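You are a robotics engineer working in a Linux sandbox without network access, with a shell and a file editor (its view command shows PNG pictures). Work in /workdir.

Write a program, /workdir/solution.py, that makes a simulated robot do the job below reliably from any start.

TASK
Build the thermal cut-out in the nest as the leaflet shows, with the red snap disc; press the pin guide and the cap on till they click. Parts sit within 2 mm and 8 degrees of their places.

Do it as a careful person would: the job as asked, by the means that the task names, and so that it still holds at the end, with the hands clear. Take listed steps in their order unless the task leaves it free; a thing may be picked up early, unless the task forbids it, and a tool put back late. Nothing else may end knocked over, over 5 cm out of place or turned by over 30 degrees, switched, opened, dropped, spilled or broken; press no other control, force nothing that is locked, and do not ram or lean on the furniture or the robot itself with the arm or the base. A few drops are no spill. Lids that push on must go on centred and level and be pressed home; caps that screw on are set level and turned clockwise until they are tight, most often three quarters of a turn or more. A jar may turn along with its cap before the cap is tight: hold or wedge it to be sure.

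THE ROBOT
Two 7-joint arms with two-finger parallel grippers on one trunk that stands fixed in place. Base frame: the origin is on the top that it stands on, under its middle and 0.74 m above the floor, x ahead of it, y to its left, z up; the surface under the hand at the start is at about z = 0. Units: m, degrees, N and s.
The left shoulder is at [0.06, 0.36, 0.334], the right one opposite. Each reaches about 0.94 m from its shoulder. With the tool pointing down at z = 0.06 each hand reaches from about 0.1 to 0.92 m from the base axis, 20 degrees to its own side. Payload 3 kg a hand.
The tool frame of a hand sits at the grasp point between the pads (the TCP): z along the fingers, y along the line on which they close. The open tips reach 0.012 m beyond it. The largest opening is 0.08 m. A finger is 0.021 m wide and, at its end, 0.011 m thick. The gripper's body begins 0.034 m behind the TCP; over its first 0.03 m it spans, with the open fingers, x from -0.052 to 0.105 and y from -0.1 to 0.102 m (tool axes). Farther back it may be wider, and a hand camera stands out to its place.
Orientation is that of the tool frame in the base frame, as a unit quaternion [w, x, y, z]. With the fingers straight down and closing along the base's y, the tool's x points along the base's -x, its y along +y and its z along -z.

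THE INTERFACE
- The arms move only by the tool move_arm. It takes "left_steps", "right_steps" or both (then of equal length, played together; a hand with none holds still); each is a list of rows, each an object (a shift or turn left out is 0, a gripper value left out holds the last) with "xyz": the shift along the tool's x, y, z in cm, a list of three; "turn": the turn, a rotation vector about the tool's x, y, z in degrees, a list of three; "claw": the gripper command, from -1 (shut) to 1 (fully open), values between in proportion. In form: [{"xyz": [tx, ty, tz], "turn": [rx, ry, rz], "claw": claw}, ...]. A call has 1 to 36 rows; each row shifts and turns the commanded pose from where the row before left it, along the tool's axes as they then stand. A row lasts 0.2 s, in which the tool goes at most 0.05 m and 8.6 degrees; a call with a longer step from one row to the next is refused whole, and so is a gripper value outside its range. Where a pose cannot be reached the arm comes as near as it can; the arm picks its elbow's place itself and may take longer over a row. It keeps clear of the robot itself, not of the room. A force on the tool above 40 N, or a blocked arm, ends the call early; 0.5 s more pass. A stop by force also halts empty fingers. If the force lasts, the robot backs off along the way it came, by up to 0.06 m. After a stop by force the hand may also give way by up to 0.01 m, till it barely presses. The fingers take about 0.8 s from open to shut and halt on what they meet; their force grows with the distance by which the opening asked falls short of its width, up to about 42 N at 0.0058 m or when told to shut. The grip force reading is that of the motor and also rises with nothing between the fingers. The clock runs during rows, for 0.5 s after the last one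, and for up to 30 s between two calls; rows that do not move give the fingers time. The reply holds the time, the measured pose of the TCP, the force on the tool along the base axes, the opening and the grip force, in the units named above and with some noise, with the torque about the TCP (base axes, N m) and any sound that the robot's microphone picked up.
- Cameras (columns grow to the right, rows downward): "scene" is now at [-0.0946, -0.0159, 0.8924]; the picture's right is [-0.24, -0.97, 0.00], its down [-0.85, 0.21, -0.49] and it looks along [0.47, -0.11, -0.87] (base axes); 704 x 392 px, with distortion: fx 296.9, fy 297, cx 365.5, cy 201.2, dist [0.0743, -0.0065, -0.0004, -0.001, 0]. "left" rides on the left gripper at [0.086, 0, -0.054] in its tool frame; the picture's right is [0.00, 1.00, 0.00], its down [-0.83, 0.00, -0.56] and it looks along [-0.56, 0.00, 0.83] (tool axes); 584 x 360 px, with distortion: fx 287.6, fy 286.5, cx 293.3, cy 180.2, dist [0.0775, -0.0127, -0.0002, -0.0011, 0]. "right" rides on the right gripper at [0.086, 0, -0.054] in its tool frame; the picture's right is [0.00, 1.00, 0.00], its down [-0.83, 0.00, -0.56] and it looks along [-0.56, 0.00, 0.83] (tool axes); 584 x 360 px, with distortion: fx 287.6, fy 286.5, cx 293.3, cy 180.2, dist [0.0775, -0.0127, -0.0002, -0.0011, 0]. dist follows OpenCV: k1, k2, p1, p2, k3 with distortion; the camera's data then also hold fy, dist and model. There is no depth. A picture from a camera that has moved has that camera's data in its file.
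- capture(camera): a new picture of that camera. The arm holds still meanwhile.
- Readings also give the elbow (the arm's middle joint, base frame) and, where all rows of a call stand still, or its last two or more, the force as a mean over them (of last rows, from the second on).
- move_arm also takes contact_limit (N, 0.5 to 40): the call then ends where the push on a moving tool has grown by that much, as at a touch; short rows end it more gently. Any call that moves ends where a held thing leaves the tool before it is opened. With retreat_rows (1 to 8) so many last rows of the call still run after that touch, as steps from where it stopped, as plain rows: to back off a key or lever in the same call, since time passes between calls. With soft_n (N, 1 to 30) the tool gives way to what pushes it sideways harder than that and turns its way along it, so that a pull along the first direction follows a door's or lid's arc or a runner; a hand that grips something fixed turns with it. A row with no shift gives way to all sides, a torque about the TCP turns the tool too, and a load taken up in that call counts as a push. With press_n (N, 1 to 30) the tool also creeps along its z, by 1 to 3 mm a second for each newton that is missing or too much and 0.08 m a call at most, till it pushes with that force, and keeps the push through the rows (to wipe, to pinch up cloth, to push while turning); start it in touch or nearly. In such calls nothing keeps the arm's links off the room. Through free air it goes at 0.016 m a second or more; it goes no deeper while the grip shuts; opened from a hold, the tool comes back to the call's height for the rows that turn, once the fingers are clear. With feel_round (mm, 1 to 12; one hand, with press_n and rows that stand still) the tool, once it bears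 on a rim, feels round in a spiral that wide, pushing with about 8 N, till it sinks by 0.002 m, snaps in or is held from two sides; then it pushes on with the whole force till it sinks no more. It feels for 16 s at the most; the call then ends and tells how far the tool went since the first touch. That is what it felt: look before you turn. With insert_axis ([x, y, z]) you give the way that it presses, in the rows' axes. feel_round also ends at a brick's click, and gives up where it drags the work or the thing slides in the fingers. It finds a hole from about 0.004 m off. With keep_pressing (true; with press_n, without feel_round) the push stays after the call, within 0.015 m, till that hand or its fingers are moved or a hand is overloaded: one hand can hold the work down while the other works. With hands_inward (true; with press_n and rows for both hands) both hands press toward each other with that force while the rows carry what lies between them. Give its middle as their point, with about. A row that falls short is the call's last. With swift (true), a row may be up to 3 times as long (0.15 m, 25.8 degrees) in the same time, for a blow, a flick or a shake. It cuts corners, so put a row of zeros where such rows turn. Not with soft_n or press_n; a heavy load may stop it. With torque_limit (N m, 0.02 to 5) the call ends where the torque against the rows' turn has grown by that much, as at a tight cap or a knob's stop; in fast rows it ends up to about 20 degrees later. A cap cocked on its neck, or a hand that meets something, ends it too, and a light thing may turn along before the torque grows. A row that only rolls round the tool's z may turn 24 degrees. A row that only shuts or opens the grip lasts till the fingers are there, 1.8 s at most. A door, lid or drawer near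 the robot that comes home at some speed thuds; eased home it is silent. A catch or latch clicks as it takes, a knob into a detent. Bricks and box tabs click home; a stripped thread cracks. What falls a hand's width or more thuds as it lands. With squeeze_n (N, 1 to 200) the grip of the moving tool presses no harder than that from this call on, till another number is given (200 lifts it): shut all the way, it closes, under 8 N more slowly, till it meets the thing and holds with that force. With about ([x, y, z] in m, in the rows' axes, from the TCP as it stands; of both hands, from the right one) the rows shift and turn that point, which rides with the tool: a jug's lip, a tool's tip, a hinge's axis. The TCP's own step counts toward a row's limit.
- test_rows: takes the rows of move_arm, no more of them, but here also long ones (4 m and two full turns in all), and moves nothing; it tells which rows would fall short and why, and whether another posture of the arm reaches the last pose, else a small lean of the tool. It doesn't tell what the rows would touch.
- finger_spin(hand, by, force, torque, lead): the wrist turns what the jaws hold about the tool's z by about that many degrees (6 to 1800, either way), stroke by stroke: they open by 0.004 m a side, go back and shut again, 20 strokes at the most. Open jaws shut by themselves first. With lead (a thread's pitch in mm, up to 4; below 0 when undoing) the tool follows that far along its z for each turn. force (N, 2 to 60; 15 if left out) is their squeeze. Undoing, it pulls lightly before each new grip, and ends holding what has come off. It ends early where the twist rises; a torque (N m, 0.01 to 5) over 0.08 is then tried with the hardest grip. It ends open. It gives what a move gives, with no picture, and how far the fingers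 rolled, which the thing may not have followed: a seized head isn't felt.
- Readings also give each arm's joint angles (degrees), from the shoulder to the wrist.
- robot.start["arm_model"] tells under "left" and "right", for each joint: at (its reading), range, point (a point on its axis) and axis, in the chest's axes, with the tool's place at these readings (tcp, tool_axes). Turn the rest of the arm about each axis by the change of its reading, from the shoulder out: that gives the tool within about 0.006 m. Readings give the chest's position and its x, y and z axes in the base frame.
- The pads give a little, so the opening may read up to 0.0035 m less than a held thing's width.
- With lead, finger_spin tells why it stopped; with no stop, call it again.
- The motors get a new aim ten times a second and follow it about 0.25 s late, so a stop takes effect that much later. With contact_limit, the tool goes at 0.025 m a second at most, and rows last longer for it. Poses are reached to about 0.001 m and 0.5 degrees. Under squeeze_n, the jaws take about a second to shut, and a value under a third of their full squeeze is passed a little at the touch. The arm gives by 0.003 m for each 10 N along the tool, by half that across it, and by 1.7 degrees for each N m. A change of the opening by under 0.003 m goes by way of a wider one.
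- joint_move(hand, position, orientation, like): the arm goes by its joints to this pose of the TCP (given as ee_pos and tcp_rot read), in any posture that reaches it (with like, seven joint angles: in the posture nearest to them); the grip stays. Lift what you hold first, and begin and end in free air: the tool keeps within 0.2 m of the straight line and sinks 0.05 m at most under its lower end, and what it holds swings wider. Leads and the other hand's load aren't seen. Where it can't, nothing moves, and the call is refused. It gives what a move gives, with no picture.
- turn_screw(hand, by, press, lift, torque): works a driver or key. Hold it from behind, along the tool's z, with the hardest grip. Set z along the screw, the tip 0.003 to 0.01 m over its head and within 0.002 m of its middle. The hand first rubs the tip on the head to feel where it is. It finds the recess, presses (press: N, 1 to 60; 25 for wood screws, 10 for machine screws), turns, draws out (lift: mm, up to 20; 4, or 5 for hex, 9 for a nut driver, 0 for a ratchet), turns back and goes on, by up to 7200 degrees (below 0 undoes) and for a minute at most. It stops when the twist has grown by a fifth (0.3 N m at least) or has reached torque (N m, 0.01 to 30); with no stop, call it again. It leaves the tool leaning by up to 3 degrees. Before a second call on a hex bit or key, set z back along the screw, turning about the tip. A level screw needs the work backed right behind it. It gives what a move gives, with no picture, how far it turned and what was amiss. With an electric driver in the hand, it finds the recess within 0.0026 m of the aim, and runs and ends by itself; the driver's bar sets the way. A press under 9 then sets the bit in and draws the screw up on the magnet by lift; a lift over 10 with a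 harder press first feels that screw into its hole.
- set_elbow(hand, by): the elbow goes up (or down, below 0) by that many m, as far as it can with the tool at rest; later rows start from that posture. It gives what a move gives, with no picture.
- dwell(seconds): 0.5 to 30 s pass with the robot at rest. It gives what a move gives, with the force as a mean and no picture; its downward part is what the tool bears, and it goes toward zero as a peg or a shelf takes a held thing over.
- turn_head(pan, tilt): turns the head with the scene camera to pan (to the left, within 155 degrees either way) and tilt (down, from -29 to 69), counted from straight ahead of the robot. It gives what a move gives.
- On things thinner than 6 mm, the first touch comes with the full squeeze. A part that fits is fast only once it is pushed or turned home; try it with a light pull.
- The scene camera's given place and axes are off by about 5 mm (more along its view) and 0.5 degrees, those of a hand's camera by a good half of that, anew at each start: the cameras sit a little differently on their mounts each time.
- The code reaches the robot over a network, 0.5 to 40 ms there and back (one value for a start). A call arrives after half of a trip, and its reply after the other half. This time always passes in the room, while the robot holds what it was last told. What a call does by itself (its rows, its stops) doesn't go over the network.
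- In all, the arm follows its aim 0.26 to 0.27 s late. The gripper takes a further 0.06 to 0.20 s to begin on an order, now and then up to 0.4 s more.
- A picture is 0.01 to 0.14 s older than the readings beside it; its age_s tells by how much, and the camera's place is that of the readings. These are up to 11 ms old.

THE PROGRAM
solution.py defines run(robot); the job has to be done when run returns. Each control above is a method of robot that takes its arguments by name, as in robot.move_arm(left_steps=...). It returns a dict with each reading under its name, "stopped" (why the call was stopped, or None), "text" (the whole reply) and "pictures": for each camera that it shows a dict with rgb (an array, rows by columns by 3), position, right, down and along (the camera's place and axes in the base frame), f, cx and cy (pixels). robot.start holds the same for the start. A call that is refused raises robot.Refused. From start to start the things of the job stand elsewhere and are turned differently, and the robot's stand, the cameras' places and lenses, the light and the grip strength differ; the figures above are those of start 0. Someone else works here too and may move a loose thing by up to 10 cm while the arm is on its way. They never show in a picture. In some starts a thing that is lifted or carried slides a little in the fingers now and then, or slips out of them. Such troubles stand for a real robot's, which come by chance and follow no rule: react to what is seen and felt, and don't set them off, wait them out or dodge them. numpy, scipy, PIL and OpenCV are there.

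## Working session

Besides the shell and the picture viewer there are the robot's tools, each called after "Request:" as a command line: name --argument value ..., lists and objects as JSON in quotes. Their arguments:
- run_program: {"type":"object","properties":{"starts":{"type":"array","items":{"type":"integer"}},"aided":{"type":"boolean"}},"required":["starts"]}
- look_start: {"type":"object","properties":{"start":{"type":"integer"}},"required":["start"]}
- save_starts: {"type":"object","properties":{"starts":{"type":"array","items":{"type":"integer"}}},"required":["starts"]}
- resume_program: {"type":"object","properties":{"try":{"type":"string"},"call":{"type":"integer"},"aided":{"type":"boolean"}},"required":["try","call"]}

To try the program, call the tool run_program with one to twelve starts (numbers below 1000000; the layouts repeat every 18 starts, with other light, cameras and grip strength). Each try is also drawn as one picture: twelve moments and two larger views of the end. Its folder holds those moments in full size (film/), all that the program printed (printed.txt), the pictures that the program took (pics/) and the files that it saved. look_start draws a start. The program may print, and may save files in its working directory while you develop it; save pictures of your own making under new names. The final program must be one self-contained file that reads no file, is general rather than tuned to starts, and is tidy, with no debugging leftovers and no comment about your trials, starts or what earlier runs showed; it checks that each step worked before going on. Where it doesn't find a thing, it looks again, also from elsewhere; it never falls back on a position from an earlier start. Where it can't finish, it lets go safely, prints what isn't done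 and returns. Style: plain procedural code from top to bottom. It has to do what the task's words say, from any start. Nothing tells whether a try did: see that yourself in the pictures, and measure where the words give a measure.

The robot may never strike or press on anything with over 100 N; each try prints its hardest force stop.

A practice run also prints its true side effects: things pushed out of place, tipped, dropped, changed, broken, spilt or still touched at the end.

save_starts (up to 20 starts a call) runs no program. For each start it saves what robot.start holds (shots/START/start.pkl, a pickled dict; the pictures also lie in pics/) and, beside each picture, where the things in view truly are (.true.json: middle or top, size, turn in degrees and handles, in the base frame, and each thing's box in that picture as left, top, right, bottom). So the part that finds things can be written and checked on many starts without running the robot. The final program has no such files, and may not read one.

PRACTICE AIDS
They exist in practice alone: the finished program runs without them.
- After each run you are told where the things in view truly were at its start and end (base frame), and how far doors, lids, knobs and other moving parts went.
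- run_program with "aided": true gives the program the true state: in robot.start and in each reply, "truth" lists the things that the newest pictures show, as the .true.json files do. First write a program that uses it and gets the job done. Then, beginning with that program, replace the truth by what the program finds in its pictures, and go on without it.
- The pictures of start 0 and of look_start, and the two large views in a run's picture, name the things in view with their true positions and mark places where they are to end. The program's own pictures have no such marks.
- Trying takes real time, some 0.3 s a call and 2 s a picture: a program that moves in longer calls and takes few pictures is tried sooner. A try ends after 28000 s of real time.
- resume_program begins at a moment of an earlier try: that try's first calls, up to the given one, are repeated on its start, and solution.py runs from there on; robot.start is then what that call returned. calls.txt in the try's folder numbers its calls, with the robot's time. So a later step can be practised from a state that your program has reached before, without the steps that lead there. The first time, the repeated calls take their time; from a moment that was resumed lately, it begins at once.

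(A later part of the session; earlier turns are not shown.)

```bash
cd /workdir; cat dev/p2_find.py dev/p3_robot.py
```

```text
# ---------------------------------------------------------------- finding things on the table

CELL = 2.0
GRID = np.stack(np.meshgrid(np.arange(-40, 640, CELL), np.arange(-520, 620, CELL), indexing='ij'), -1)
ARM_FEET = {'left': np.array([60.0, 360.0]), 'right': np.array([60.0, -360.0])}
LEAFLET_WIDTH, LEAFLET_HEIGHT, LEAFLET_LEAN = 420.0, 265.0, 0.36


def ring(radius, z, count=12):
    angle = np.arange(count) * 2 * np.pi / count
    return np.c_[radius * np.cos(angle), radius * np.sin(angle), np.full(count, float(z))]


# Points on the upper faces where a part shows its own colour.
COLOUR_SPOTS = {
    'nest': [(x, y, 21) for x in (-45, 45) for y in (-25, 0, 25)],
    'body': [(x, y, 18) for x in (-10, 0, 10) for y in (-16.5, 16.5)],
    'terminal': [(-8.5, -3, 6), (-8.5, 0, 6), (-8.5, 3, 6), (-3, 0, 6), (4, -4, 12), (4, 4, 12), (10, -4, 12), (10, 4, 12)],
    'bridge': [(x, y, 2.9) for x in (-13, -10, 10, 13) for y in (-2, 2)],
    'guide': [(x, y, 8) for x in (-20, 20) for y in (-8, 8)] + list(ring(10, 8, 4)),
    'disc': ring(12.7, 8), 'spare disc': ring(12.7, 8), 'cap': ring(12, 11.7),
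}


def tints(image):
    """Red over green, green over blue and brightness, each as a logarithm."""
    level = np.log(image + 8)
    return np.stack([level[..., 0] - level[..., 1], level[..., 1] - level[..., 2], level.mean(-1)], -1)


def has_colour(kind, tint):
    """Whether tints, taken relative to the table's, suit a kind of part."""
    red, yellow, light = np.moveaxis(tint, -1, 0)
    if kind == 'nest':
        return (red + yellow < -0.09) & (red + yellow > -0.5)
    if kind == 'body':
        return (light > 0.1) & (red + yellow > 0.07) & (red + yellow < 0.45)
    if kind == 'terminal':
        return (yellow > 0.2) & (red < 0.62 * yellow)
    if kind == 'bridge':
        return (yellow > 0.2) & (red > 0.5 * yellow) & (red < 1.6 * yellow)
    if kind == 'disc':
        return (red > 0.35) & (yellow < 0.45 * red)
    if kind == 'spare disc':
        return (red < -0.1) & (yellow < -0.25)
    grey = (np.abs(red) < 0.15) & (np.abs(yellow) < 0.15)
    return grey & (light < -0.15 if kind == 'guide' else light > -0.25)


def flatten(view, z):
    """The picture laid onto the table's grid at a height, and the cells that it covers."""
    points = np.concatenate([GRID, np.full(GRID.shape[:2] + (1,), float(z))], -1)
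    pixels = project(view, points)
    return sample(view['image'], pixels), in_picture(view, pixels, 1) & ~behind_fingers(view, points)


def table_tint(views):
    """The table's tints as one camera sees them."""
    cells = []
    for view in views:
        image, covered = flatten(view, 0)
        cells.append(tints(image[covered & (GRID[..., 0] < 420) & (np.abs(GRID[..., 1]) < 300)]))
    return np.median(np.vstack(cells), 0)


def find_leaflet(views):
    """Pose of the middle of the leaflet's front foot, the long bright step across the table; None if unseen."""
    steps = np.zeros(GRID.shape[:2], np.float32)
    for view in views:
        image, covered = flatten(view, 0)
        light = cv2.blur(tints(image)[..., 2], (3, 3))
        step = np.roll(light, -3, 0) - np.roll(light, 3, 0)
        valid = np.roll(covered, -4, 0) & np.roll(covered, 4, 0) & (GRID[..., 0] > 300) & (GRID[..., 0] < 625)
        steps = np.maximum(steps, valid * np.clip(step / 0.3, 0, 1))
    steps = cv2.blur(steps.astype(np.float32), (1, 3))
    best = (0.55, None)
    for yaw in np.arange(-25, 25.1, 1.0):
        turned = apply(frame(yaw=yaw), np.dstack([GRID, 0 * steps]))[..., :2]
        cells = (turned - GRID[0, 0]) / CELL
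        lines = cv2.remap(steps, *np.moveaxis(cells[..., ::-1].astype(np.float32), -1, 0), cv2.INTER_LINEAR)
        lines = cv2.blur(lines, (int(LEAFLET_WIDTH / CELL), 1), borderType=cv2.BORDER_CONSTANT)
        peak = np.unravel_index(lines.argmax(), lines.shape)
        if lines[peak] > best[0]:
            best = (lines[peak], frame([*turned[peak], 0], yaw))
    return best[1]


def covered_by_fixtures(view, leaflet, points):
    """Which points on the table lie behind the leaflet, an arm's foot or the mast, seen from the camera."""
    eye = view['camera'][:3, 3]
    result = np.zeros(points.shape[:-1], bool)
    for (x, y), radius, height in [(foot, 72, 330) for foot in ARM_FEET.values()] + [((0, 0), 42, 110)]:
        for z in np.arange(0, min(height, eye[2] - 20), 30.0):
            crossing = points[..., :2] + (eye[:2] - points[..., :2]) * z / eye[2]
            result |= np.linalg.norm(crossing - (x, y), axis=-1) < radius
    if leaflet is not None:
        eye, local = apply(invert(leaflet), eye), apply(invert(leaflet), points)
        depth, eye_depth = local[..., 0] - LEAFLET_LEAN * local[..., 2], eye[0] - LEAFLET_LEAN * eye[2]
        share = np.clip(depth / np.maximum(depth - eye_depth, 1e-6), 0, 1)
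        across = local[..., 1] + share * (eye[1] - local[..., 1])
        result |= (depth > -4) & (np.abs(across) < LEAFLET_WIDTH / 2 + 8)
    return result


def roundness(image, radius):
    """For each cell of a flattened picture, how clearly a circle of this radius lies around it."""
    level = np.log(image.mean(2) + 20)
    gx, gy = cv2.Sobel(level, cv2.CV_32F, 0, 1) / 8, cv2.Sobel(level, cv2.CV_32F, 1, 0) / 8
    total = np.zeros(level.shape, np.float32)
    for x, y, _ in ring(1.0, 0, 32):
        strength = np.maximum(np.abs(gx * x + gy * y) - np.abs(gy * x - gx * y), 0)
        shift = -int(round(x * radius / CELL)), -int(round(y * radius / CELL))
        total += np.roll(strength / (strength + 0.03), shift, (0, 1))
    return total / 32


def likely_places(view, kind, image, allowed):
    """Places on the table where the colours, or the round outline, suggest a part of this kind."""
    tint = tints(image) - view['table']
    if kind == 'guide':
        tint[..., 2] = np.log((image.mean(2) + 8) / (cv2.medianBlur(image.mean(2).astype(np.uint8), 45) + 8.0))
    mask = has_colour(kind, tint).astype(np.float32)
    size = {'nest': 80, 'body': 40, 'guide': 40, 'cap': 30, 'disc': 28, 'spare disc': 28}.get(kind, 20)
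    inner = cv2.GaussianBlur(mask, (0, 0), 0.35 * size / CELL)
    if kind == 'cap':
        merit = (roundness(image, 20.4) - 0.2) * (inner > 0.7)
    else:
        merit = inner - cv2.GaussianBlur(mask, (0, 0), size / CELL)
    width = int(size / CELL) | 1
    peaks = allowed & (merit > 0.1) & (merit >= cv2.dilate(merit, np.ones((width, width))))
    if kind in ('terminal', 'bridge'):
        warm = (tint[..., 0] + tint[..., 1] > 0.35).astype(np.float32)
        peaks &= cv2.blur(warm, (21, 21)) < 0.4
    return GRID[peaks][np.argsort(-merit[peaks])][:6 if kind in ('terminal', 'bridge') else 3]


def colour_score(view, kind, pose):
    """The share of a part's visible colour spots that have its colour."""
    spots = apply(pose, COLOUR_SPOTS[kind])
    pixels = project(view, spots)
    seen = in_picture(view, pixels, 1) & ~behind_fingers(view, spots)
    seen &= ~hidden(view, spots + pose[:3, 2] * 0.3, [(SHAPES[kind], pose)] + view['blockers'])
    colours = sample(view['image'], pixels[None])[0][seen]
    fits = has_colour(kind, tints(colours) - view['table'])
    if kind == 'body' or kind in ('terminal', 'bridge') and fits.any():
        fits |= colours.max(1) > 235
    return float(fits.mean()) if seen.any() else 0.0


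def alone_score(view, kind, pose):
    """The share of a line round the part's outline in the picture that shows bare table."""
    outline = cv2.convexHull(project(view, apply(pose, EDGES[kind][:, :3])).astype(np.float32))[:, 0]
    scale = millimetres_per_pixel(view, pose)
    corner = np.floor(outline.min(0) - 10 / scale - 4)
    mask = np.full(np.ceil(outline.max(0) + 10 / scale + 4 - corner).astype(int)[::-1], 1, np.uint8)
    cv2.fillConvexPoly(mask, np.rint(outline - corner).astype(np.int32), 0)
    distance = cv2.distanceTransform(mask, cv2.DIST_L2, 3)
    pixels = np.argwhere(np.abs(distance - 2 / scale - 1.5) < 0.6)[:, ::-1] + corner
    tint = tints(sample(view['image'], pixels[None])[0]) - view['table']
    return float(np.mean((tint[:, 0] < 0.14) & (tint[:, 1] < 0.18)))


def plain_score(view, pose):
    """The share of the cap's face that is free of edges."""
    spots = apply(pose, np.vstack([ring(radius, 11.7, 3 * radius) for radius in (4, 8, 12, 15)]))
    edges = sample(edge_maps(view, 1).max(0), project(view, spots)[None])
    return float(np.mean(edges < 0.4))


def credibility(view, kind, pose, score):
    """The edge score of a part on the table, lessened where colours or surroundings don't suit it."""
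    score *= min(1.0, 0.25 + colour_score(view, kind, pose)) * min(1.0, 0.15 + alone_score(view, kind, pose))
    return score * plain_score(view, pose) if kind == 'cap' else score


def find_parts(view, kinds, leaflet, near=None, reach=None):
    """The upright parts of these kinds that a picture shows on the table, as (kind, pose, score)."""
    image, covered = flatten(view, 9)
    allowed = cv2.erode(covered.astype(np.uint8), np.ones((11, 11))) > 0
    allowed &= ~covered_by_fixtures(view, leaflet, np.dstack([GRID, 0 * allowed]))
    if near is not None:
        allowed &= np.linalg.norm(GRID - near[:2, 3], axis=-1) < reach
    found = []
    for kind in kinds:
        for place in likely_places(view, kind, image, allowed):
            pose, score = locate(view, kind, frame([*place, 0]), 24 if kind in ('nest', 'body') else 11, 180)
            whole = in_picture(view, project(view, apply(pose, EDGES[kind][:, :3]))).mean()
            score = credibility(view, kind, pose, score)
            if score > 0.3 and whole > 0.85:
                found.append((kind, pose, score))
    return found


def merge_sightings(sightings, views, leaflet):
    """One entry for each thing, the most credible first. Pictures that should show it and don't count against it."""
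    things = []
    for kind, pose, score in sorted(sightings, key=lambda s: -s[2]):
        same = [t for t in things if t['kind'] == kind and apart(t['pose'], pose) < 14]
        if same:
            same[0]['scores'].append(score)
        else:
            things.append({'kind': kind, 'pose': pose, 'scores': [score]})
    for thing in things:
        around = apply(thing['pose'], ring(60 if thing['kind'] == 'nest' else 25, 9))
        chances = sum(bool((in_picture(view, project(view, around)) & ~behind_fingers(view, around)
                            & ~covered_by_fixtures(view, leaflet, around)).all()) for view in views)
        thing['credit'] = (sum(thing['scores']) + 0.4) / (max(chances, len(thing['scores'])) + 1)
    return sorted(things, key=lambda t: -t['credit'])


def find_clutter(views, leaflet, things):
    """Table cells that hold coloured things which are no parts of this job."""
    coloured, plain = np.zeros((2,) + GRID.shape[:2], bool)
    for view in views:
        image, covered = flatten(view, 10)
        covered &= ~covered_by_fixtures(view, leaflet, np.dstack([GRID, 0 * covered]))
        tint = tints(image) - view['table']
        strong = cv2.morphologyEx((tint[..., 0] + tint[..., 1] > 0.4).astype(np.uint8), cv2.MORPH_OPEN, np.ones((3, 3)))
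        coloured |= covered & (strong > 0)
        plain |= covered & (cv2.dilate(strong, np.ones((9, 9))) == 0)
    cells = GRID[::2, ::2][(coloured & ~plain)[::2, ::2]]
    for thing in things:
        radius = np.linalg.norm(EDGES[thing['kind']][:, :2], axis=1).max()
        cells = cells[np.linalg.norm(cells - thing['pose'][:2, 3], axis=1) > radius + 16]
    return cells



# ---------------------------------------------------------------- moving the arms

HANDS = ('left', 'right')
SIDE = {'left': 1, 'right': -1}
DOWN = np.diag([-1.0, 1.0, -1.0, 1.0])
TIP = 12.1

# What is known during a run: the robot, its last reply, the hands' aims and cameras, and the things on the table.
world = {}


class Unfinished(Exception):
    """The job cannot go on; the argument says why."""


def ask(control, **arguments):
    reply = getattr(world['robot'], control)(**arguments)
    if 'left_ee_pos' in reply:
        world['reply'] = reply
    if any(sound in str(reply.get('heard')) for sound in ('snap', 'click')):
        world['clicked'] = True
    note_reply(control, arguments, reply)
    return reply


def tool_pose(hand):
    w, x, y, z = world['reply'][hand + '_tcp_rot']
    pose = frame(1000 * np.array(world['reply'][hand + '_ee_pos']))
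    pose[:3, :3] = Rotation.from_quat([x, y, z, w]).as_matrix()
    return pose


def opening(hand):
    return 1000 * world['reply'][hand + '_opening']


def pointing_down(position, yaw=0.0, lean=0.0):
    """A tool pose with the fingers down; a lean about the line on which they close lifts the camera's side."""
    return frame(position, yaw) @ motion([0, 0, 0, 0, lean, 0]) @ DOWN


def wrist_yaw(hand, pose):
    """The tool's yaw, counted in the turn that the wrist can make at this place."""
    x, y = pose[:2, 3] - ARM_FEET[hand]
    middle = np.degrees(np.arctan2(y, x)) - 45 * SIDE[hand]
    return middle + wrap(yaw_of(pose) - middle)


def path(hand, stations, step=45.0, turn=8.0):
    """Poses along straight lines through the stations, the first one included."""
    poses = stations[:1]
    for start, end in zip(stations, stations[1:]):
        shift, spin = end[:3, 3] - start[:3, 3], wrist_yaw(hand, end) - wrist_yaw(hand, start)
        rest = difference(start, frame(yaw=-spin) @ end)[3:]
        count = int(np.ceil(max(np.linalg.norm(shift) / step, (abs(spin) + np.linalg.norm(rest)) / turn) - 1e-6))
        for share in np.arange(1, count + 1) / count:
            pose = frame(yaw=share * spin) @ start @ motion([0, 0, 0, *(share * rest)])
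            pose[:3, 3] = start[:3, 3] + share * shift
            poses.append(pose)
    return poses


def rows_along(poses):
    steps = [difference(start, end) for start, end in zip(poses, poses[1:])]
    return [{'xyz': (step[:3] / 10).tolist(), 'turn': step[3:].tolist()} for step in steps]


def in_reach(hand, stations):
    """Whether the arm can go through these stations from where it is."""
    rows = rows_along(path(hand, [world['aim'][hand]] + stations, 400.0, 120.0))
    try:
        text = ask('test_rows', **{hand + '_steps': rows or [{}]})['text']
    except world['robot'].Refused:
        return False
    note_test(hand, text)
    return 'fall short' not in text


def move(hand, stations, step=45.0, **options):
    """Moves a hand through the stations; tells whether it got there without a stop."""
    poses = path(hand, [world['aim'][hand]] + stations, step)
    for first in range(0, len(poses) - 1, 36):
        part = poses[first:first + 37]
        reply = ask('move_arm', **{hand + '_steps': rows_along(part)}, **options)
        miss = difference(tool_pose(hand), part[-1])
        if reply['stopped'] or np.linalg.norm(miss[:3]) > 6 or np.linalg.norm(miss[3:]) > 3:
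            world['aim'][hand] = tool_pose(hand)
            return False
        world['aim'][hand] = part[-1]
    return True


def settle(hand, target, tolerance=0.35):
    """Brings the tool's measured pose onto a target close by. A hop frees the joints, which stick in tiny moves."""
    move(hand, [target], 10.0)
    for attempt in range(6):
        miss = difference(tool_pose(hand), target)
        if (np.abs(miss) <= tolerance * np.array([1, 1, 2, 1.5, 1.5, 1.5])).all():
            break
        world['aim'][hand] = target @ invert(motion((0.6 if attempt else 1.0) * miss))
        move(hand, [shifted(target, (0, 0, 3)), target], 10.0)
    note('   settled', attempt, difference(tool_pose(hand), target))


def raise_by(hand, height, step=20.0):
    return move(hand, [shifted(world['aim'][hand], (0, 0, height))], step)


def set_fingers(hand, width, squeeze=200):
    ask('move_arm', **{hand + '_steps': [{'claw': float(np.clip(width / 40 - 1, -1, 1))}, {}, {}]}, squeeze_n=squeeze)


def finger_boxes(width):
    """The fingers at this opening, as the low and high corners of boxes in the tool's frame."""
    return [(np.array([-10.5, min(s * inner, s * outer), top]), np.array([10.5, max(s * inner, s * outer), bottom]))
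            for inner, outer, top, bottom in ((width / 2, width / 2 + 14, -10, TIP), (width / 2 + 2, width / 2 + 26, -34, -10))
            for s in (-1, 1)]


def look(hand, blockers=()):
    """A picture from a hand at rest."""
    ask('dwell', seconds=0.5)
    view = make_view(ask('capture', camera=hand)['pictures'][hand], tool_pose(hand) @ world['mount'][hand])
    view.update(hand=hand, tool=tool_pose(hand), fingers=finger_boxes(opening(hand)), blockers=list(blockers),
                table=world['table'].get(hand))
    note_view(view)
    return view
```

```bash
cd /workdir; cat dev/p4_routes.py
```

```text
# ---------------------------------------------------------------- keeping clear of things

HAND_BOXES = [(np.array([-52, -102, -64]), np.array([105, 102, -34])),
              (np.array([-60, -104, -220]), np.array([112, 104, -64]))]


def obstacles(left_out=None):
    """Points on all that stands on the table."""
    clouds = [apply(thing['pose'], EDGES[thing['kind']][::2, :3])
              for thing in world['loose'] + world['built'] if thing is not left_out]
    if world['built']:
        clouds.append(apply(world['built'][0]['pose'], [(x, y, 4) for x in (-72, -63, 63, 72) for y in range(-12, 13, 4)]))
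    if world['leaflet'] is not None:
        face = [(LEAFLET_LEAN * z - 4, y, z) for z in np.linspace(0, LEAFLET_HEIGHT, 34)
                for y in np.linspace(-LEAFLET_WIDTH / 2 - 16, LEAFLET_WIDTH / 2 + 16, 46)]
        clouds.append(apply(world['leaflet'], face))
    clouds += [np.c_[world['clutter'], np.full(len(world['clutter']), z)] for z in (5, 30, 55, 80)]
    return np.vstack(clouds)


def clearance(tool, width, points):
    """How near the hand, with its fingers at this opening, comes to any of the points."""
    if apply(tool, [(105, 0, -34)])[0, 2] < 6:
        return 0.0
    local = apply(invert(tool), points)
    return min(np.linalg.norm(local - local.clip(low, high), axis=1).min(initial=99.0)
               for low, high in finger_boxes(width) + HAND_BOXES)


def at_height(pose, z):
    return shifted(pose, (0, 0, z - pose[2, 3]))


def routes(hand, start, end, left_out=None):
    """Lists of stations that lead up, across and down to the end with the hand clear of everything."""
    points = obstacles(left_out)
    top = max([24.0] + [apply(thing['pose'], EDGES[thing['kind']][:, :3])[:, 2].max() for thing in world['built']])
    aside = np.array([min(start[0, 3], end[0, 3], 300), (start[1, 3] + end[1, 3]) / 2])
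    aside[0] = max(aside[0], 240)
    for height in (top + 32, 170, 330):
        up, over = (at_height(pose, max(height, pose[2, 3])) for pose in (start, end))
        ways = [[up, over]]
        for place in (start[:2, 3], end[:2, 3], aside):
            via = [*place, max(up[2, 3], over[2, 3])]
            ways.append([up, shifted(up, via - up[:3, 3]), shifted(over, via - over[:3, 3]), over])
        for way in ways:
            if all(clearance(pose, 60, points) > 12 for pose in path(hand, way, 25.0, 12.0)):
                yield way + [end]


def travel(hand, end, left_out=None):
    """Takes a hand to a pose by a clear route that the arm can follow; tells whether it got there."""
    for way in routes(hand, world['aim'][hand], end, left_out):
        if in_reach(hand, way):
            return move(hand, way)
    return False


def twisted(hand):
    """Whether the arm has wandered far from its upright posture."""
    joints = world['reply'][hand + '_joint angles']
    return abs(joints[2]) > 60 or abs(joints[0]) > 115


def park(hand):
    """Takes a hand up and out of the way, and sets its arm upright."""
    place = pointing_down((360, 420 * SIDE[hand], 360))
    if apart(world['aim'][hand], place) > 5 and not travel(hand, place):
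        raise_by(hand, max(place[2, 3] - world['aim'][hand][2, 3], 0))
    if twisted(hand) or apart(world['aim'][hand], place) > 5:
        note('joint move', hand, world['reply'][hand + '_joint angles'])
        try:
            ask('joint_move', hand=hand, position=(place[:3, 3] / 1000).tolist(), orientation=[0, 0, 1, 0],
                like=[-8, -45, 0, 157, 0, 68, -8])
        except world['robot'].Refused as refusal:
            print(f'The {hand} arm could not be parked: {refusal}')
        world['aim'][hand] = tool_pose(hand)
        note('   now', world['reply'][hand + '_joint angles'])


def make_room_for(hand):
    park(HANDS[1 - HANDS.index(hand)])


# ---------------------------------------------------------------- surveying the table

# Tool places, yaws and leans from which the left hand surveys the table; the right one takes their mirror images.
# The later rounds are for things that the first doesn't show.
SURVEY_ROUNDS = [[((395, 170, 295), 0, 25), ((231, 160, 287), 0, 34)],
                 [((490, 330, 310), 0, 34), ((400, 20, 300), 0, 34), ((260, 120, 295), -70, 10)],
                 [((300, 60, 300), -120, 5), ((350, 300, 300), -20, 34), ((470, 180, 305), 0, 30)]]


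def survey_pictures(hand, spots):
    make_room_for(hand)
    set_fingers(hand, 0)
    views = []
    for (x, y, z), yaw, lean in spots:
        if travel(hand, pointing_down((x, y * SIDE[hand], z), yaw * SIDE[hand], lean)):
            views.append(look(hand))
    if views and hand not in world['table']:
        world['table'][hand] = table_tint(views)
        for view in views:
            view['table'] = world['table'][hand]
    return views


def overlap(thing, other):
    """Whether the middle of one thing lies within the outline of another."""
    return any((np.abs(apply(invert(a['pose']), b['pose'][:3, 3])[:2]) < EDGES[a['kind']][:, :2].max(0) + 6).all()
               for a, b in ((thing, other), (other, thing)))


def choose_things(candidates, wanted):
    """The most credible candidates for the wanted kinds; those near the nest are preferred."""
    def merit(thing):
        far = world['built'] and apart(thing['pose'], world['built'][0]['pose']) > 340
        doubted = any(kind == thing['kind'] and apart(pose, thing['pose']) < 12 for kind, pose in world['mistaken'])
        return thing['credit'] * (0.6 if far else 1.0) * (0.6 if doubted else 1.0)

    chosen = []
    for thing in sorted(candidates, key=merit, reverse=True):
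        count = sum(other['kind'] == thing['kind'] for other in chosen)
        if count < wanted.count(thing['kind']) and merit(thing) > 0.3:
            if not any(overlap(thing, other) for other in chosen + world['built'][:1]):
                chosen.append(thing)
    return chosen


def survey(wanted):
    """Looks over the table, from more and more places, till it has found things of all the wanted kinds."""
    views, sightings = [], []
    for spots in SURVEY_ROUNDS:
        new = [view for hand in HANDS for view in survey_pictures(hand, spots)]
        views += new
        leaflet = find_leaflet(views)
        world['leaflet'] = world['leaflet'] if leaflet is None else leaflet
        sightings += [found for view in new for found in find_parts(view, set(wanted), world['leaflet'])]
        things = choose_things(merge_sightings(sightings, views, world['leaflet']), wanted)
        note('survey', [(t['kind'], pp(t['pose'])[[0, 1, 3]].round().tolist(), round(t['credit'], 2)) for t in things])
        if sum(thing['kind'] != 'spare disc' for thing in things) == len(wanted) - wanted.count('spare disc'):
            break
    if world['built']:
        world['clutter'] = find_clutter(views, world['leaflet'], things + world['built'])
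    return things


def fit_camera(views, given, nest):
    """Fits a camera's pose on its hand and the nest's pose to pictures of the empty nest."""
    free = np.eye(6)[[0, 1, 5]]
    sigmas, total = np.array([3, 3, 4, 0.4, 0.4, 0.4, 30, 30, 30.0]), np.zeros(9)
    fits = [locate(view, 'nest', nest, 16, 4)[0] for view in views]
    for reach in (3, 3, 3, 2, 2):
        matches = [match_edges(view, 'nest', pose, reach) for view, pose in zip(views, fits)]

        def residuals(step):
            mount, pose = given @ motion((total + step)[:6]), nest @ motion((total + step)[6:] @ free)
            return np.concatenate([((project(view, apply(pose, points), view['tool'] @ mount) - targets) * normals).sum(1)
                                   for view, (points, targets, normals, _, _) in zip(views, matches)])

        width = 0.25 * reach if total.any() else 5.0
        total = total + robust_step(residuals, np.concatenate([m[3] for m in matches]) / 3, sigmas, total, width)
        fits = [nest @ motion(total[6:] @ free)] * len(views)
        for view in views:
            view['camera'] = view['tool'] @ given @ motion(total[:6])
    return given @ motion(total[:6]), fits[0], min(edge_score(view, 'nest', fits[0]) for view in views)


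def calibrate(hand, nest):
    """Looks at the nest from several sides to learn how the hand's camera really sits."""
    make_room_for(hand)
    set_fingers(hand, 80)
    outward = nest['pose'][:2, 3] - ARM_FEET[hand]
    middle = np.degrees(np.arctan2(outward[1], outward[0])) - 45 * SIDE[hand]
    views = []
    for turn, offset in ((-120, (10, 30, 110)), (-40, (-20, -60, 180)), (40, (10, 20, 80)), (120, (-30, 50, 140))):
        yaw = middle + turn * SIDE[hand]
        place = apply(frame(nest['pose'][:3, 3], yaw), offset)
        for extra in (0, 40, 80):
            if travel(hand, pointing_down(place + [*(extra * outward / np.linalg.norm(outward)), extra], yaw)):
                views.append(look(hand))
                break
    if len(views) < 2:
        raise Unfinished(f'the {hand} hand cannot look at the nest')
    world['mount'][hand], nest['pose'], score = fit_camera(views, world['mount'][hand], nest['pose'])
    note('calibrated', hand, len(views), difference(np.eye(4), world['mount'][hand]), pp(nest['pose']), score)
    if score < 0.3:
        raise Unfinished(f'the {hand} camera does not show the nest clearly')
```

```bash
cd /workdir; cat dev/p5_task.py dev/notes_dev.py
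```

```text
# ---------------------------------------------------------------- picking a part up

ORDER = ['body', 'terminal', 'terminal', 'bridge', 'guide', 'disc', 'cap']

# For each part: the fingertips' place on it, and the turns and widths at which it can be gripped.
GRIPS = {
    'body': ((0, 0, 8), [(0, 40), (180, 40), (90, 46), (270, 46)]),
    'terminal': ((12.8, 0, 2), [(0, 12), (180, 12)]),
    'bridge': ((0, 0, 7), [(turn, 8) for turn in range(0, 360, 15)]),
    'guide': ((0, 0, 3.5), [(0, 40), (180, 40), (90, 46), (270, 46)]),
    'disc': ((0, 0, 5), [(turn, 30) for turn in range(0, 360, 15)]),
    'cap': ((0, 0, 3), [(turn, 41) for turn in range(0, 360, 15)]),
}

SNAPS_ON = ('guide', 'cap')

# For each part: the part that carries it, its seat on that one, and how far above the seat it meets its guides.
SEATS = {
    'body': ('nest', (0, 0, 16), 5), 'terminal': ('body', (21.5, 0, 6), 12), 'bridge': ('body', (0, 0, 12), 6),
    'guide': ('body', (0, 0, 18), 5), 'disc': ('guide', (0, 0, 8), 4.5), 'cap': ('guide', (0, 0, 8), 8.5),
}


def carrier_of(kind):
    return next(thing for thing in world['built'] if thing['kind'] == SEATS[kind][0])


def free_seats(kind):
    """The poses, on the part that carries it, which a part may take."""
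    seats = [frame(yaw=turn) @ frame(SEATS[kind][1]) for turn in range(0, 360, 180 if PERIOD[kind] else 30)]
    taken = [thing['pose'] for thing in world['built'] if thing['kind'] == kind]
    return [seat for seat in seats if all(apart(carrier_of(kind)['pose'] @ seat, pose) > 10 for pose in taken)]


def strain(hand, tool):
    """A cost that grows as a pose nears the limits of the arm's reach or of its wrist."""
    x, y = tool[:2, 3] - ARM_FEET[hand]
    radius, roll = np.hypot(x, y), abs(wrist_yaw(hand, tool) - np.degrees(np.arctan2(y, x)) + 45 * SIDE[hand])
    return max(320 - radius, 0) / 30 + max(radius - 600, 0) / 60 + roll / 150 + max(roll - 140, 0) / 5


def grip_options(thing, pose):
    """Ways to take a loose part from this pose straight to a seat, the best first."""
    kind, points, options = thing['kind'], obstacles(thing), []
    tips, turns = GRIPS[kind]
    for turn, width in turns:
        grip = pointing_down(np.add(tips, (0, 0, TIP)), turn)
        tool = pose @ grip
        room = min(clearance(tool, width + extra, points) for extra in (0, 10))
        for seat in free_seats(kind) if room > 1.5 else []:
            placed = carrier_of(kind)['pose'] @ seat @ grip
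            if clearance(placed, width + 5, points) > 0.4:
                for hand in HANDS:
                    cost = 12 / room + strain(hand, tool) + strain(hand, placed) + (turn % 180 > 0) * bool(PERIOD[kind])
                    options.append({'hand': hand, 'grip': grip, 'width': width, 'seat': seat, 'cost': cost})
    return sorted(options, key=lambda option: option['cost'])


def plan_grip(thing):
    """The best way to take a loose part to a seat that an arm can really follow; None if there is none."""
    options = grip_options(thing, thing['pose'])
    for hand in dict.fromkeys(option['hand'] for option in options):
        make_room_for(hand)
        for option in [option for option in options if option['hand'] == hand][:16]:
            tool = thing['pose'] @ option['grip']
            placed = carrier_of(thing['kind'])['pose'] @ option['seat'] @ option['grip']
            there = next((way for way in routes(hand, world['aim'][hand], tool, thing) if in_reach(hand, way)), None)
            if there and any(in_reach(hand, there + way) for way in routes(hand, tool, placed, thing)):
                note('plan', thing['kind'], hand, 'grip yaw', yaw_of(tool), 'place yaw', yaw_of(placed), 'cost', option['cost'])
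                return option
    return None


def side_grips(thing):
    """Ways to get hold of a loose part just to move it, leaning or askew if need be; the best first."""
    kind, points, options = thing['kind'], obstacles(thing), []
    outline = EDGES[kind][EDGES[kind][:, 2] > (7 if kind == 'bridge' else -1), :2]
    for turn, lean in itertools.product(range(0, 360, 15), (0, 20, -15, 35)):
        across = outline @ frame(yaw=turn)[:2, 1]
        width, askew = np.ptp(across), bool(turn % 90) and kind in ('body', 'terminal', 'guide')
        height = (6 if kind == 'bridge' else 1.5) + TIP * np.cos(np.radians(lean)) + 10 * abs(np.sin(np.radians(lean)))
        grip = pointing_down((0, 0, height), turn, lean)
        room = min(clearance(thing['pose'] @ grip, width + extra, points) for extra in (0, 10))
        for hand in HANDS if room > 1.5 and width < 70 else []:
            cost = 12 / room + strain(hand, thing['pose'] @ grip) + abs(lean) / 15 + 3 * askew + width / 40
            options.append({'hand': hand, 'grip': grip, 'width': width, 'askew': askew, 'cost': cost})
    return sorted(options, key=lambda option: option['cost'])


def free_places(thing):
    """Poses on the open table near the nest from which a part can be taken to its seat, the best first."""
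    points, nest = obstacles(thing)[:, :2], world['built'][0]['pose']
    spots = [np.array([x, nest[1, 3] + y]) for x in range(160, 361, 20) for y in range(-220, 221, 20)]
    spots.sort(key=lambda spot: np.linalg.norm(spot - thing['pose'][:2, 3]) / 20 + 5 * max(abs(spot[1]) - 150, 0) / 20
               + max(220 - spot[0], 0) / 10 - min(np.linalg.norm(points - spot, axis=1).min(), 65))
    places = [frame((*spot, 0), yaw_of(thing['pose']) + turn)
              for spot in spots[:9:4] for turn in ((0, 50, -50, 100, -100) if PERIOD[thing['kind']] else (0,))]
    costs = [min([option['cost'] for option in grip_options(thing, place)], default=99) for place in places]
    return [places[i] for i in np.argsort(costs, kind='stable') if costs[i] < 99]


def plan_move_aside(thing):
    """A way to take a part from where it is hemmed in to the open table; None if there is none."""
    options, places = side_grips(thing), free_places(thing)
    for hand in dict.fromkeys(option['hand'] for option in options):
        make_room_for(hand)
        for option in [option for option in options if option['hand'] == hand][:24]:
            tool = thing['pose'] @ option['grip']
            there = next((way for way in routes(hand, world['aim'][hand], tool, thing) if in_reach(hand, way)), None)
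            for place in places if there else []:
                if clearance(place @ option['grip'], option['width'] + 10, obstacles(thing)) > 8 and any(
                        in_reach(hand, there + way) for way in routes(hand, tool, place @ option['grip'], thing)):
                    note('plan aside', thing['kind'], hand, pp(tool), 'to', pp(place), 'cost', option['cost'], option['askew'])
                    return dict(option, place=place)
    return None


def blockers(things):
    return [(SHAPES[thing['kind']], thing['pose']) for thing in things]


def without(things, thing):
    return [other for other in things if other is not thing]


def nearest_turn(kind, pose, former):
    """Of the poses in which a part looks the same, the one turned most like the former."""
    turn = wrap(yaw_of(pose) - yaw_of(former))
    return pose @ frame(yaw=(wrap(turn, PERIOD[kind]) if PERIOD[kind] else 0) - turn)


def update_loose(view, thing):
    """Renews the places of a part and its neighbours from a picture; tells whether the part was seen."""
    missing = []
    for other in world['loose']:
        if other is thing or apart(other['pose'], thing['pose']) < 120 and in_picture(view, project(view, other['pose'][:3, 3]), 30):
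            pose, score = locate(view, other['kind'], other['pose'], 6, 180 if other['kind'] == 'terminal' else 10)
            note('   seen', other['kind'], pp(pose), 'moved', apart(pose, other['pose']), 'score', score, credibility(view, other['kind'], pose, score))
            if credibility(view, other['kind'], pose, score) > 0.4:
                other['pose'] = pose
            else:
                missing.append(other)
    for other in list(missing):
        kind = other['kind']
        sightings = [{'kind': kind, 'pose': pose, 'credit': score}
                     for _, pose, score in find_parts(view, [kind], world['leaflet'], other['pose'], 130)]
        sightings = [sighting for sighting in sightings if sighting['credit'] > 0.4
                     and not any(overlap(sighting, known) for known in without(world['loose'], other))]
        for sighting in choose_things(sightings, [kind]):
            note('   found again', kind, pp(sighting['pose']), sighting['credit'])
            other['pose'] = nearest_turn(kind, sighting['pose'], other['pose'])
            missing = without(missing, other)
    return all(other is not thing for other in missing)


def look_for(hand, thing, yaw):
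    """Looks at a loose part from above, and from higher up if it is not there; tells whether it was seen."""
    for z, lean in ((130, 0), (290, 20)):
        if travel(hand, pointing_down((*thing['pose'][:2, 3], z), yaw, lean)) and update_loose(look(hand), thing):
            return True
    world['mistaken'].append((thing['kind'], thing['pose']))
    world['loose'] = without(world['loose'], thing)
    return False


def pick_up(thing, option):
    """Grips a loose part; returns its pose in the tool's frame, or None if it has to be planned anew."""
    hand, kind, grip, planned = option['hand'], thing['kind'], option['grip'], thing['pose']
    set_fingers(hand, option['width'] + 10)
    if not look_for(hand, thing, yaw_of(planned @ grip)):
        return None
    change = difference(planned, thing['pose'])
    if np.linalg.norm(change[:2]) > 6 or abs(change[5]) > 8:
        return None
    height = EDGES[kind][:, 2].max() + 7 + TIP - grip[2, 3]
    if not (travel(hand, shifted(thing['pose'] @ grip, (0, 0, height + 20)), thing)
            and move(hand, [shifted(thing['pose'] @ grip, (0, 0, height))], 5.0, contact_limit=4)):
        return None
    pose, score = locate(look(hand, blockers(world['built'])), kind, thing['pose'], 3, 5)
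    note('hover', kind, pp(pose), difference(thing['pose'], pose), score)
    if score < 0.35:
        return None
    thing['pose'] = pose
    settle(hand, shifted(pose @ grip, (0, 0, height)), 0.6)
    if move(hand, [shifted(world['aim'][hand], (0, 0, -height))], 3.0, contact_limit=3):
        settle(hand, pose @ grip, 0.45)
        set_fingers(hand, 0)
        view = look(hand, blockers(world['built']))
        pose, score = locate(view, kind, pose, 1.5, 3)
        held = invert(view['tool']) @ pose
        note('gripped', kind, 'opening', opening(hand), 'in hand', difference(invert(grip), held), score)
        if opening(hand) > 4 if option.get('askew') else -4 < opening(hand) - option['width'] < 2 and score > 0.3:
            world['loose'] = without(world['loose'], thing)
            world['holding'] = {'kind': kind, 'hand': hand, 'grip': grip, 'width': opening(hand) + 2}
            return held
        set_fingers(hand, option['width'] + 10)
    raise_by(hand, height + 10)
    return None


# ---------------------------------------------------------------- putting a part down or in

def still_held():
    holding = world['holding']
    if holding and opening(holding['hand']) < holding['width'] - 5.5:
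        note('LOST', holding['kind'], opening(holding['hand']), pp(tool_pose(holding['hand'])))
        world['holding'] = None
    return world['holding'] is not None


def release(rise=30):
    holding, world['holding'] = world['holding'], None
    set_fingers(holding['hand'], holding['width'] + 5)
    raise_by(holding['hand'], rise, 10.0)


def set_down(places):
    """Puts the held part on the table at the first of these places that the hand can get to."""
    kind, hand, grip = (world['holding'][key] for key in ('kind', 'hand', 'grip'))
    for place in places:
        if travel(hand, shifted(place @ grip, (0, 0, 12))) and still_held():
            move(hand, [shifted(place @ grip, (0, 0, -3))], 1.0, contact_limit=2.5)
            note('set down', kind, difference(place @ grip, tool_pose(hand)))
            release()
            world['loose'].insert(0, {'kind': kind, 'pose': place})
        if not still_held():
            return
    raise Unfinished(f'there is no place to put the {kind} down')


def put_back():
    """Sets the held part down on the open table, so that it can be gripped anew."""
    holding = world['holding']
    pose = tool_pose(holding['hand']) @ invert(holding['grip'])
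    set_down(free_places({'kind': holding['kind'], 'pose': frame((*pose[:2, 3], 0), yaw_of(pose))}))


def lower_into(hand, nominal, depth, enough):
    """Lowers the tool to within a small height of its nominal pose at the seat; tells whether it got there.
    Where the part lands on a rim, it is lifted and tried at the next likeliest spot."""
    line = np.linspace(-2.4, 2.4, 25)
    offsets = np.stack(np.meshgrid(line, line, indexing='ij'), -1)
    chance = (1 + np.square(offsets / (0.9, 0.65)).sum(-1)) ** -3.0
    for _ in range(12):
        offset = offsets.reshape(-1, 2)[cv2.GaussianBlur(chance, (0, 0), 2).argmax()]
        settle(hand, shifted(nominal @ frame((*offset, 0)), (0, 0, depth + 2.5)))
        height = depth + 2.5
        for limit in (3, 5, 5, 5):
            move(hand, [at_height(world['aim'][hand], nominal[2, 3] - 2)], 1.0, contact_limit=limit)
            miss = difference(nominal, tool_pose(hand))
            sunk, height = height + miss[2], -miss[2]
            note('lowered', offset, miss, world['reply'][hand + '_wrist_force'])
            if not still_held():
                return False
            if height < enough:
                return True
            if sunk < 0.3 or height > depth - 0.5:
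                break
        chance *= 1 - 0.9 * np.exp(-(np.square(offsets - miss[:2]).sum(-1) / 0.6 ** 2) ** 2)
        move(hand, [at_height(world['aim'][hand], nominal[2, 3] + depth + 2.5)], 4.0)
    return False


def press_home(hand, nominal):
    """Presses the held part down till it has clicked and sits on its seat; tells whether it does."""
    for force in (12, 17):
        ask('move_arm', **{hand + '_steps': [{}] * 8}, press_n=force)
        world['aim'][hand] = tool_pose(hand)
        height = tool_pose(hand)[2, 3] - nominal[2, 3]
        note('pressed', force, difference(nominal, tool_pose(hand)), world['reply'][hand + '_wrist_force'], world['clicked'])
        if world['clicked'] and height < 1.2:
            move(hand, [shifted(world['aim'][hand], (0, 0, 0.2 * force))], 1.0)
            return True
    return False


def put_in(option, held):
    """Takes the held part to its seat and leaves it there; tells whether it sits as it should."""
    hand, kind = option['hand'], world['holding']['kind']
    carrier, depth = carrier_of(kind), SEATS[kind][2]
    nominal = carrier['pose'] @ option['seat'] @ invert(held)
    if not (travel(hand, shifted(nominal, (0, 0, depth + 12))) and still_held()
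            and move(hand, [shifted(nominal, (0, 0, depth + 5))], 3.0, contact_limit=3) and still_held()):
        return False
    view = look(hand, blockers(world['built']))
    pose, score = locate(view, kind, view['tool'] @ held, 2, 3)
    slid = difference(view['tool'] @ held, pose)
    note('held', kind, 'opening', opening(hand), slid, score)
    note_truth(kind, view['tool'] @ held)
    if np.linalg.norm(slid[:2]) > 1.2 or score < 0.35:
        return False
    held = invert(view['tool']) @ pose
    view['blockers'] = blockers(without(world['built'], carrier)) + [(SHAPES[kind], pose)]
    pose, score = refine(view, carrier['kind'], carrier['pose'], (0.5, 0.5, 0, 0, 0, 0.5))
    note('carrier', difference(carrier['pose'], pose), score)
    seat = pose @ option['seat']
    world['clicked'] = False
    if not lower_into(hand, seat @ invert(held), depth, {'guide': 3.0, 'cap': 5.2}.get(kind, 1.5)):
        return False
    if kind in SNAPS_ON and not press_home(hand, seat @ invert(held)):
        return False
    release()
    set_fingers(hand, 80)
    pose, score = locate(look(hand, blockers(world['built'])), kind, seat, 2, 4)
    miss = difference(seat, pose)
    note('placed', kind, pp(pose), miss, score)
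    if np.linalg.norm(miss[:2]) > 2.2 or abs(miss[5]) > 8 or score < 0.35:
        raise Unfinished(f'the {kind} does not sit as it should')
    world['built'].append({'kind': kind, 'pose': pose})
    return True


# ---------------------------------------------------------------- the job

def still_to_do():
    return ORDER[max(len(world['built']) - 1, 0):]


def fit_part(kind):
    """Gets one part from the table into its seat."""
    for _ in range(14):
        for hand in HANDS:
            if twisted(hand):
                park(hand)
        things = [thing for thing in world['loose'] if thing['kind'] == kind]
        plans = ((thing, planner(thing)) for planner in (plan_grip, plan_move_aside) for thing in things)
        thing, option = next(((thing, option) for thing, option in plans if option), (None, None))
        if option is None:
            note('no plan', kind, len(things))
            world['loose'] = survey(still_to_do() + ['spare disc'])
            DEV['surveys'] = DEV.get('surveys', 0) + 1
            if DEV['surveys'] > 3: break
            continue
        held = pick_up(thing, option)
        if held is None:
            continue
        if 'place' in option:
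            set_down([option['place']])
        elif put_in(option, held):
            return
        elif still_held():
            put_back()
        else:
            note_lost(option['hand'])
    raise Unfinished(f'the {kind} could not be found and fitted')


def run(robot):
    world.update(robot=robot, reply=robot.start, table={}, loose=[], built=[], mistaken=[], holding=None,
                 leaflet=None, clutter=np.zeros((0, 2)))
    world['aim'] = {hand: tool_pose(hand) for hand in HANDS}
    world['mount'] = {hand: invert(tool_pose(hand)) @ camera_pose(robot.start['pictures'][hand]) for hand in HANDS}
    try:
        for hand in HANDS:
            move(hand, [at_height(world['aim'][hand], max(330, world['aim'][hand][2, 3]))])
        world['built'] = survey(['nest'])
        if not world['built']:
            raise Unfinished('the nest was not found')
        for hand in HANDS:
            calibrate(hand, world['built'][0])
        for kind in ORDER:
            fit_part(kind)
        print('The cut-out is built.')
    except Unfinished as trouble:
        note('UNFINISHED', trouble)
        print(f'Not done: {trouble}. Still to be fitted: {", ".join(still_to_do())}.')
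    for hand in HANDS:
        park(hand)
    note('end')


import pickle, time
np.set_printoptions(precision=2, suppress=True, linewidth=200)
DEV = {'calls': 0, 'views': 0, 't0': time.time()}


def note(*a):
    t = world['reply']['time_s'] if 'reply' in world else 0
    open('log.txt', 'a').write('[%d %.0fs %.0fw] ' % (DEV['calls'], t, time.time() - DEV['t0']) + ' '.join(('%.2f' % x if isinstance(x, float) else str(x)) for x in a) + '\n')


def note_reply(control, arguments, reply):
    DEV['calls'] += 1
    DEV['last'] = reply
    open('replies.txt', 'a').write('%d %s %s\n%s\n' % (DEV['calls'], control, {k: (v if 'steps' not in k else len(v)) for k, v in arguments.items()}, reply['text']))
    if reply.get('stopped') and 'as much as was asked' not in reply['stopped']:
        note('   stopped:', reply['stopped'])
    for key in reply:
        if 'sound' in key or 'hear' in key:
            note('   sound:', key, reply[key])
    if reply.get('truth'):
        DEV['truth'] = reply['truth']


def note_view(view):
    DEV['views'] += 1
    small = {k: v for k, v in view.items() if k not in ('image', 'maps')}
    small['rgb'] = DEV['last']['pictures'][view['hand']]['rgb']
    small['truth'] = DEV['last'].get('truth')
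    pickle.dump(small, open('v%03d.pkl' % DEV['calls'], 'wb'))


def pp(pose):
    return np.r_[pose[:3, 3], yaw_of(pose), np.degrees(np.arccos(np.clip(abs(pose[2, 2]), 0, 1)))].round(2)


def note_test(hand, text):
    if 'every row' not in text:
        note('   test', hand, text[:170])


NAMES = {'ceramic body': 'body', 'terminal block': 'terminal', 'contact bridge': 'bridge', 'red snap disc': 'disc', 'blue snap disc': 'spare disc', 'pin guide': 'guide', 'sensing cap': 'cap'}


def note_truth(kind, pose):
    c = apply(pose, [(0, 0, {'body': 11.5, 'terminal': 7.25, 'bridge': 7, 'guide': 6.25, 'disc': 4, 'cap': 6}[kind])])[0]
    ts = [t for t in DEV.get('truth', []) if NAMES.get(t['name']) == kind]
    if ts:
        t = min(ts, key=lambda t: np.linalg.norm(np.array(t['centre']) * 1000 - c))
        note('   truth', kind, pose[:3, :3].T @ (np.array(t['centre']) * 1000 - c), 'tilt', t.get('tilt'), 'yaw', wrap(t['yaw'] - yaw_of(pose), PERIOD[kind] or 1))


def note_lost(hand):
    raise_by(hand, 80)
    look(hand)
    note('   truth', [(t['name'], t['centre'], t.get('tilt'), t['yaw']) for t in DEV.get('truth', []) if t['name'] in NAMES])
```

```bash
cd /workdir; cat dev/build.sh dev/sum.py dev/off2.py dev/t8.py
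```

```text
#!/bin/bash
# usage: build.sh part...   (dev build with notes)
cd /workdir/dev; cat "$@" notes_dev.py > ../solution.py; python3 -m py_compile ../solution.py
import sys,glob,re
for d in sorted(glob.glob(f'/workdir/runs/{sys.argv[1]}*')):
    try: L=open(d+'/log.txt').read().split('\n')
    except: continue
    print('==',d.split('/')[-1],[l for l in L if l][-1][:60],'| lowers',sum('lowered' in l for l in L),'placed',sum('placed' in l for l in L))
    for l in L:
        show=any(k in l for k in ('LOST','UNFIN','stopped','aside','found again','set down','joint move','truth [')) or ('no plan' in l and 'body 0' not in l) or ('sound' in l and 'snap' not in l)
        m=re.search(r'held (\w+) opening \S+ \[(.*?)\] (\S+)',l)
        if m:
            v=[float(x) for x in m[2].split()]
            show=max(abs(v[0]),abs(v[1]))>.9 or float(m[3])<.42
        m=re.search(r'(hover|gripped|placed|calibrated) .* (\S+)$',l)
        if m: show=float(m[2])<.42
        if show: print('  ',l[:int(sys.argv[2]) if len(sys.argv)>2 else 170])
import pickle,glob,json,sys,time,os
for f in ('p0_head','p1_vision','p2_find','p3_robot','p4_routes','p5_task'):
    exec(compile(open(f'/workdir/dev/{f}.py').read(),f,'exec'))
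np.set_printoptions(precision=2,suppress=True,linewidth=170)
def note(*a): pass
def pp(pose): return np.r_[pose[:3, 3], yaw_of(pose), np.degrees(np.arccos(np.clip(abs(pose[2, 2]), 0, 1)))].round(2)
def load(run,n):
    v=pickle.load(open(glob.glob(f'/workdir/runs/{run}*/v{n:03d}.pkl')[0],'rb'))
    v['image']=cv2.GaussianBlur(v['rgb'].astype(np.float32),(0,0),0.7); v['maps']={}
    return v
def numbers(run): return sorted(int(os.path.basename(f)[1:-4]) for f in glob.glob(f'/workdir/runs/{run}*/v*.pkl'))
def overlay(v,items,centre=None,half=(100,75),zoom=4,gamma=0.8,matches=False):
    c=project(v,(items[0][1][:3,3] if centre is None else np.array(centre,float))[None])[0]
    x0,y0=int(c[0]-half[0]),int(c[1]-half[1])
    M=np.array([[zoom,0,-x0*zoom+(zoom-1)/2],[0,zoom,-y0*zoom+(zoom-1)/2]],float)
    im=cv2.warpAffine((255*(v['rgb']/255.)**gamma).astype(np.uint8),M,(2*half[0]*zoom,2*half[1]*zoom),flags=cv2.INTER_CUBIC)
    keep=v['blockers']
    for i,(k,p) in enumerate(items):
        v['blockers']=[(SHAPES[a],b) for j,(a,b) in enumerate(items) if j!=i]
        _,px,_=visible_edges(v,k,p)
        for q in px: cv2.circle(im,tuple(np.rint((M@[*q,1])*16).astype(int)),16,[(255,0,0),(0,255,0),(0,128,255),(255,0,255)][i%4],-1,cv2.LINE_AA,4)
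    v['blockers']=keep
    return im
def save(name,ims,cols=2):
    while len(ims)%cols: ims.append(0*ims[0])
    cv2.imwrite(name,np.vstack([np.hstack(ims[i:i+cols]) for i in range(0,len(ims),cols)])[...,::-1])
import sys,glob,pickle,cv2,numpy as np
# t8.py zoom run:n run:n ...   zoom 0 = whole picture, 1 = around the fingers
z=int(sys.argv[1]); ims=[]
for a in sys.argv[2:]:
    run,n=a.split(':'); n=int(n)
    run=run.replace('_','_start')
    v=pickle.load(open(glob.glob(f'/workdir/runs/{run}/v{n:03d}.pkl')[0],'rb'))
    im=v['rgb'].copy(); h,w=im.shape[:2]
    if z: im=cv2.resize((255*(im[h-170:,w//2-95:w//2+95]/255.)**.75).astype(np.uint8),(380,340),interpolation=cv2.INTER_CUBIC)
    else: im=cv2.resize(im,(520,320))
    cv2.putText(im,a,(5,20),0,0.6,(255,255,0),2); ims.append(im)
c=4 if z else 3
while len(ims)%c: ims.append(0*ims[0])
cv2.imwrite('/workdir/m1.png',np.vstack([np.hstack(ims[i:i+c]) for i in range(0,len(ims),c)])[...,::-1])
```

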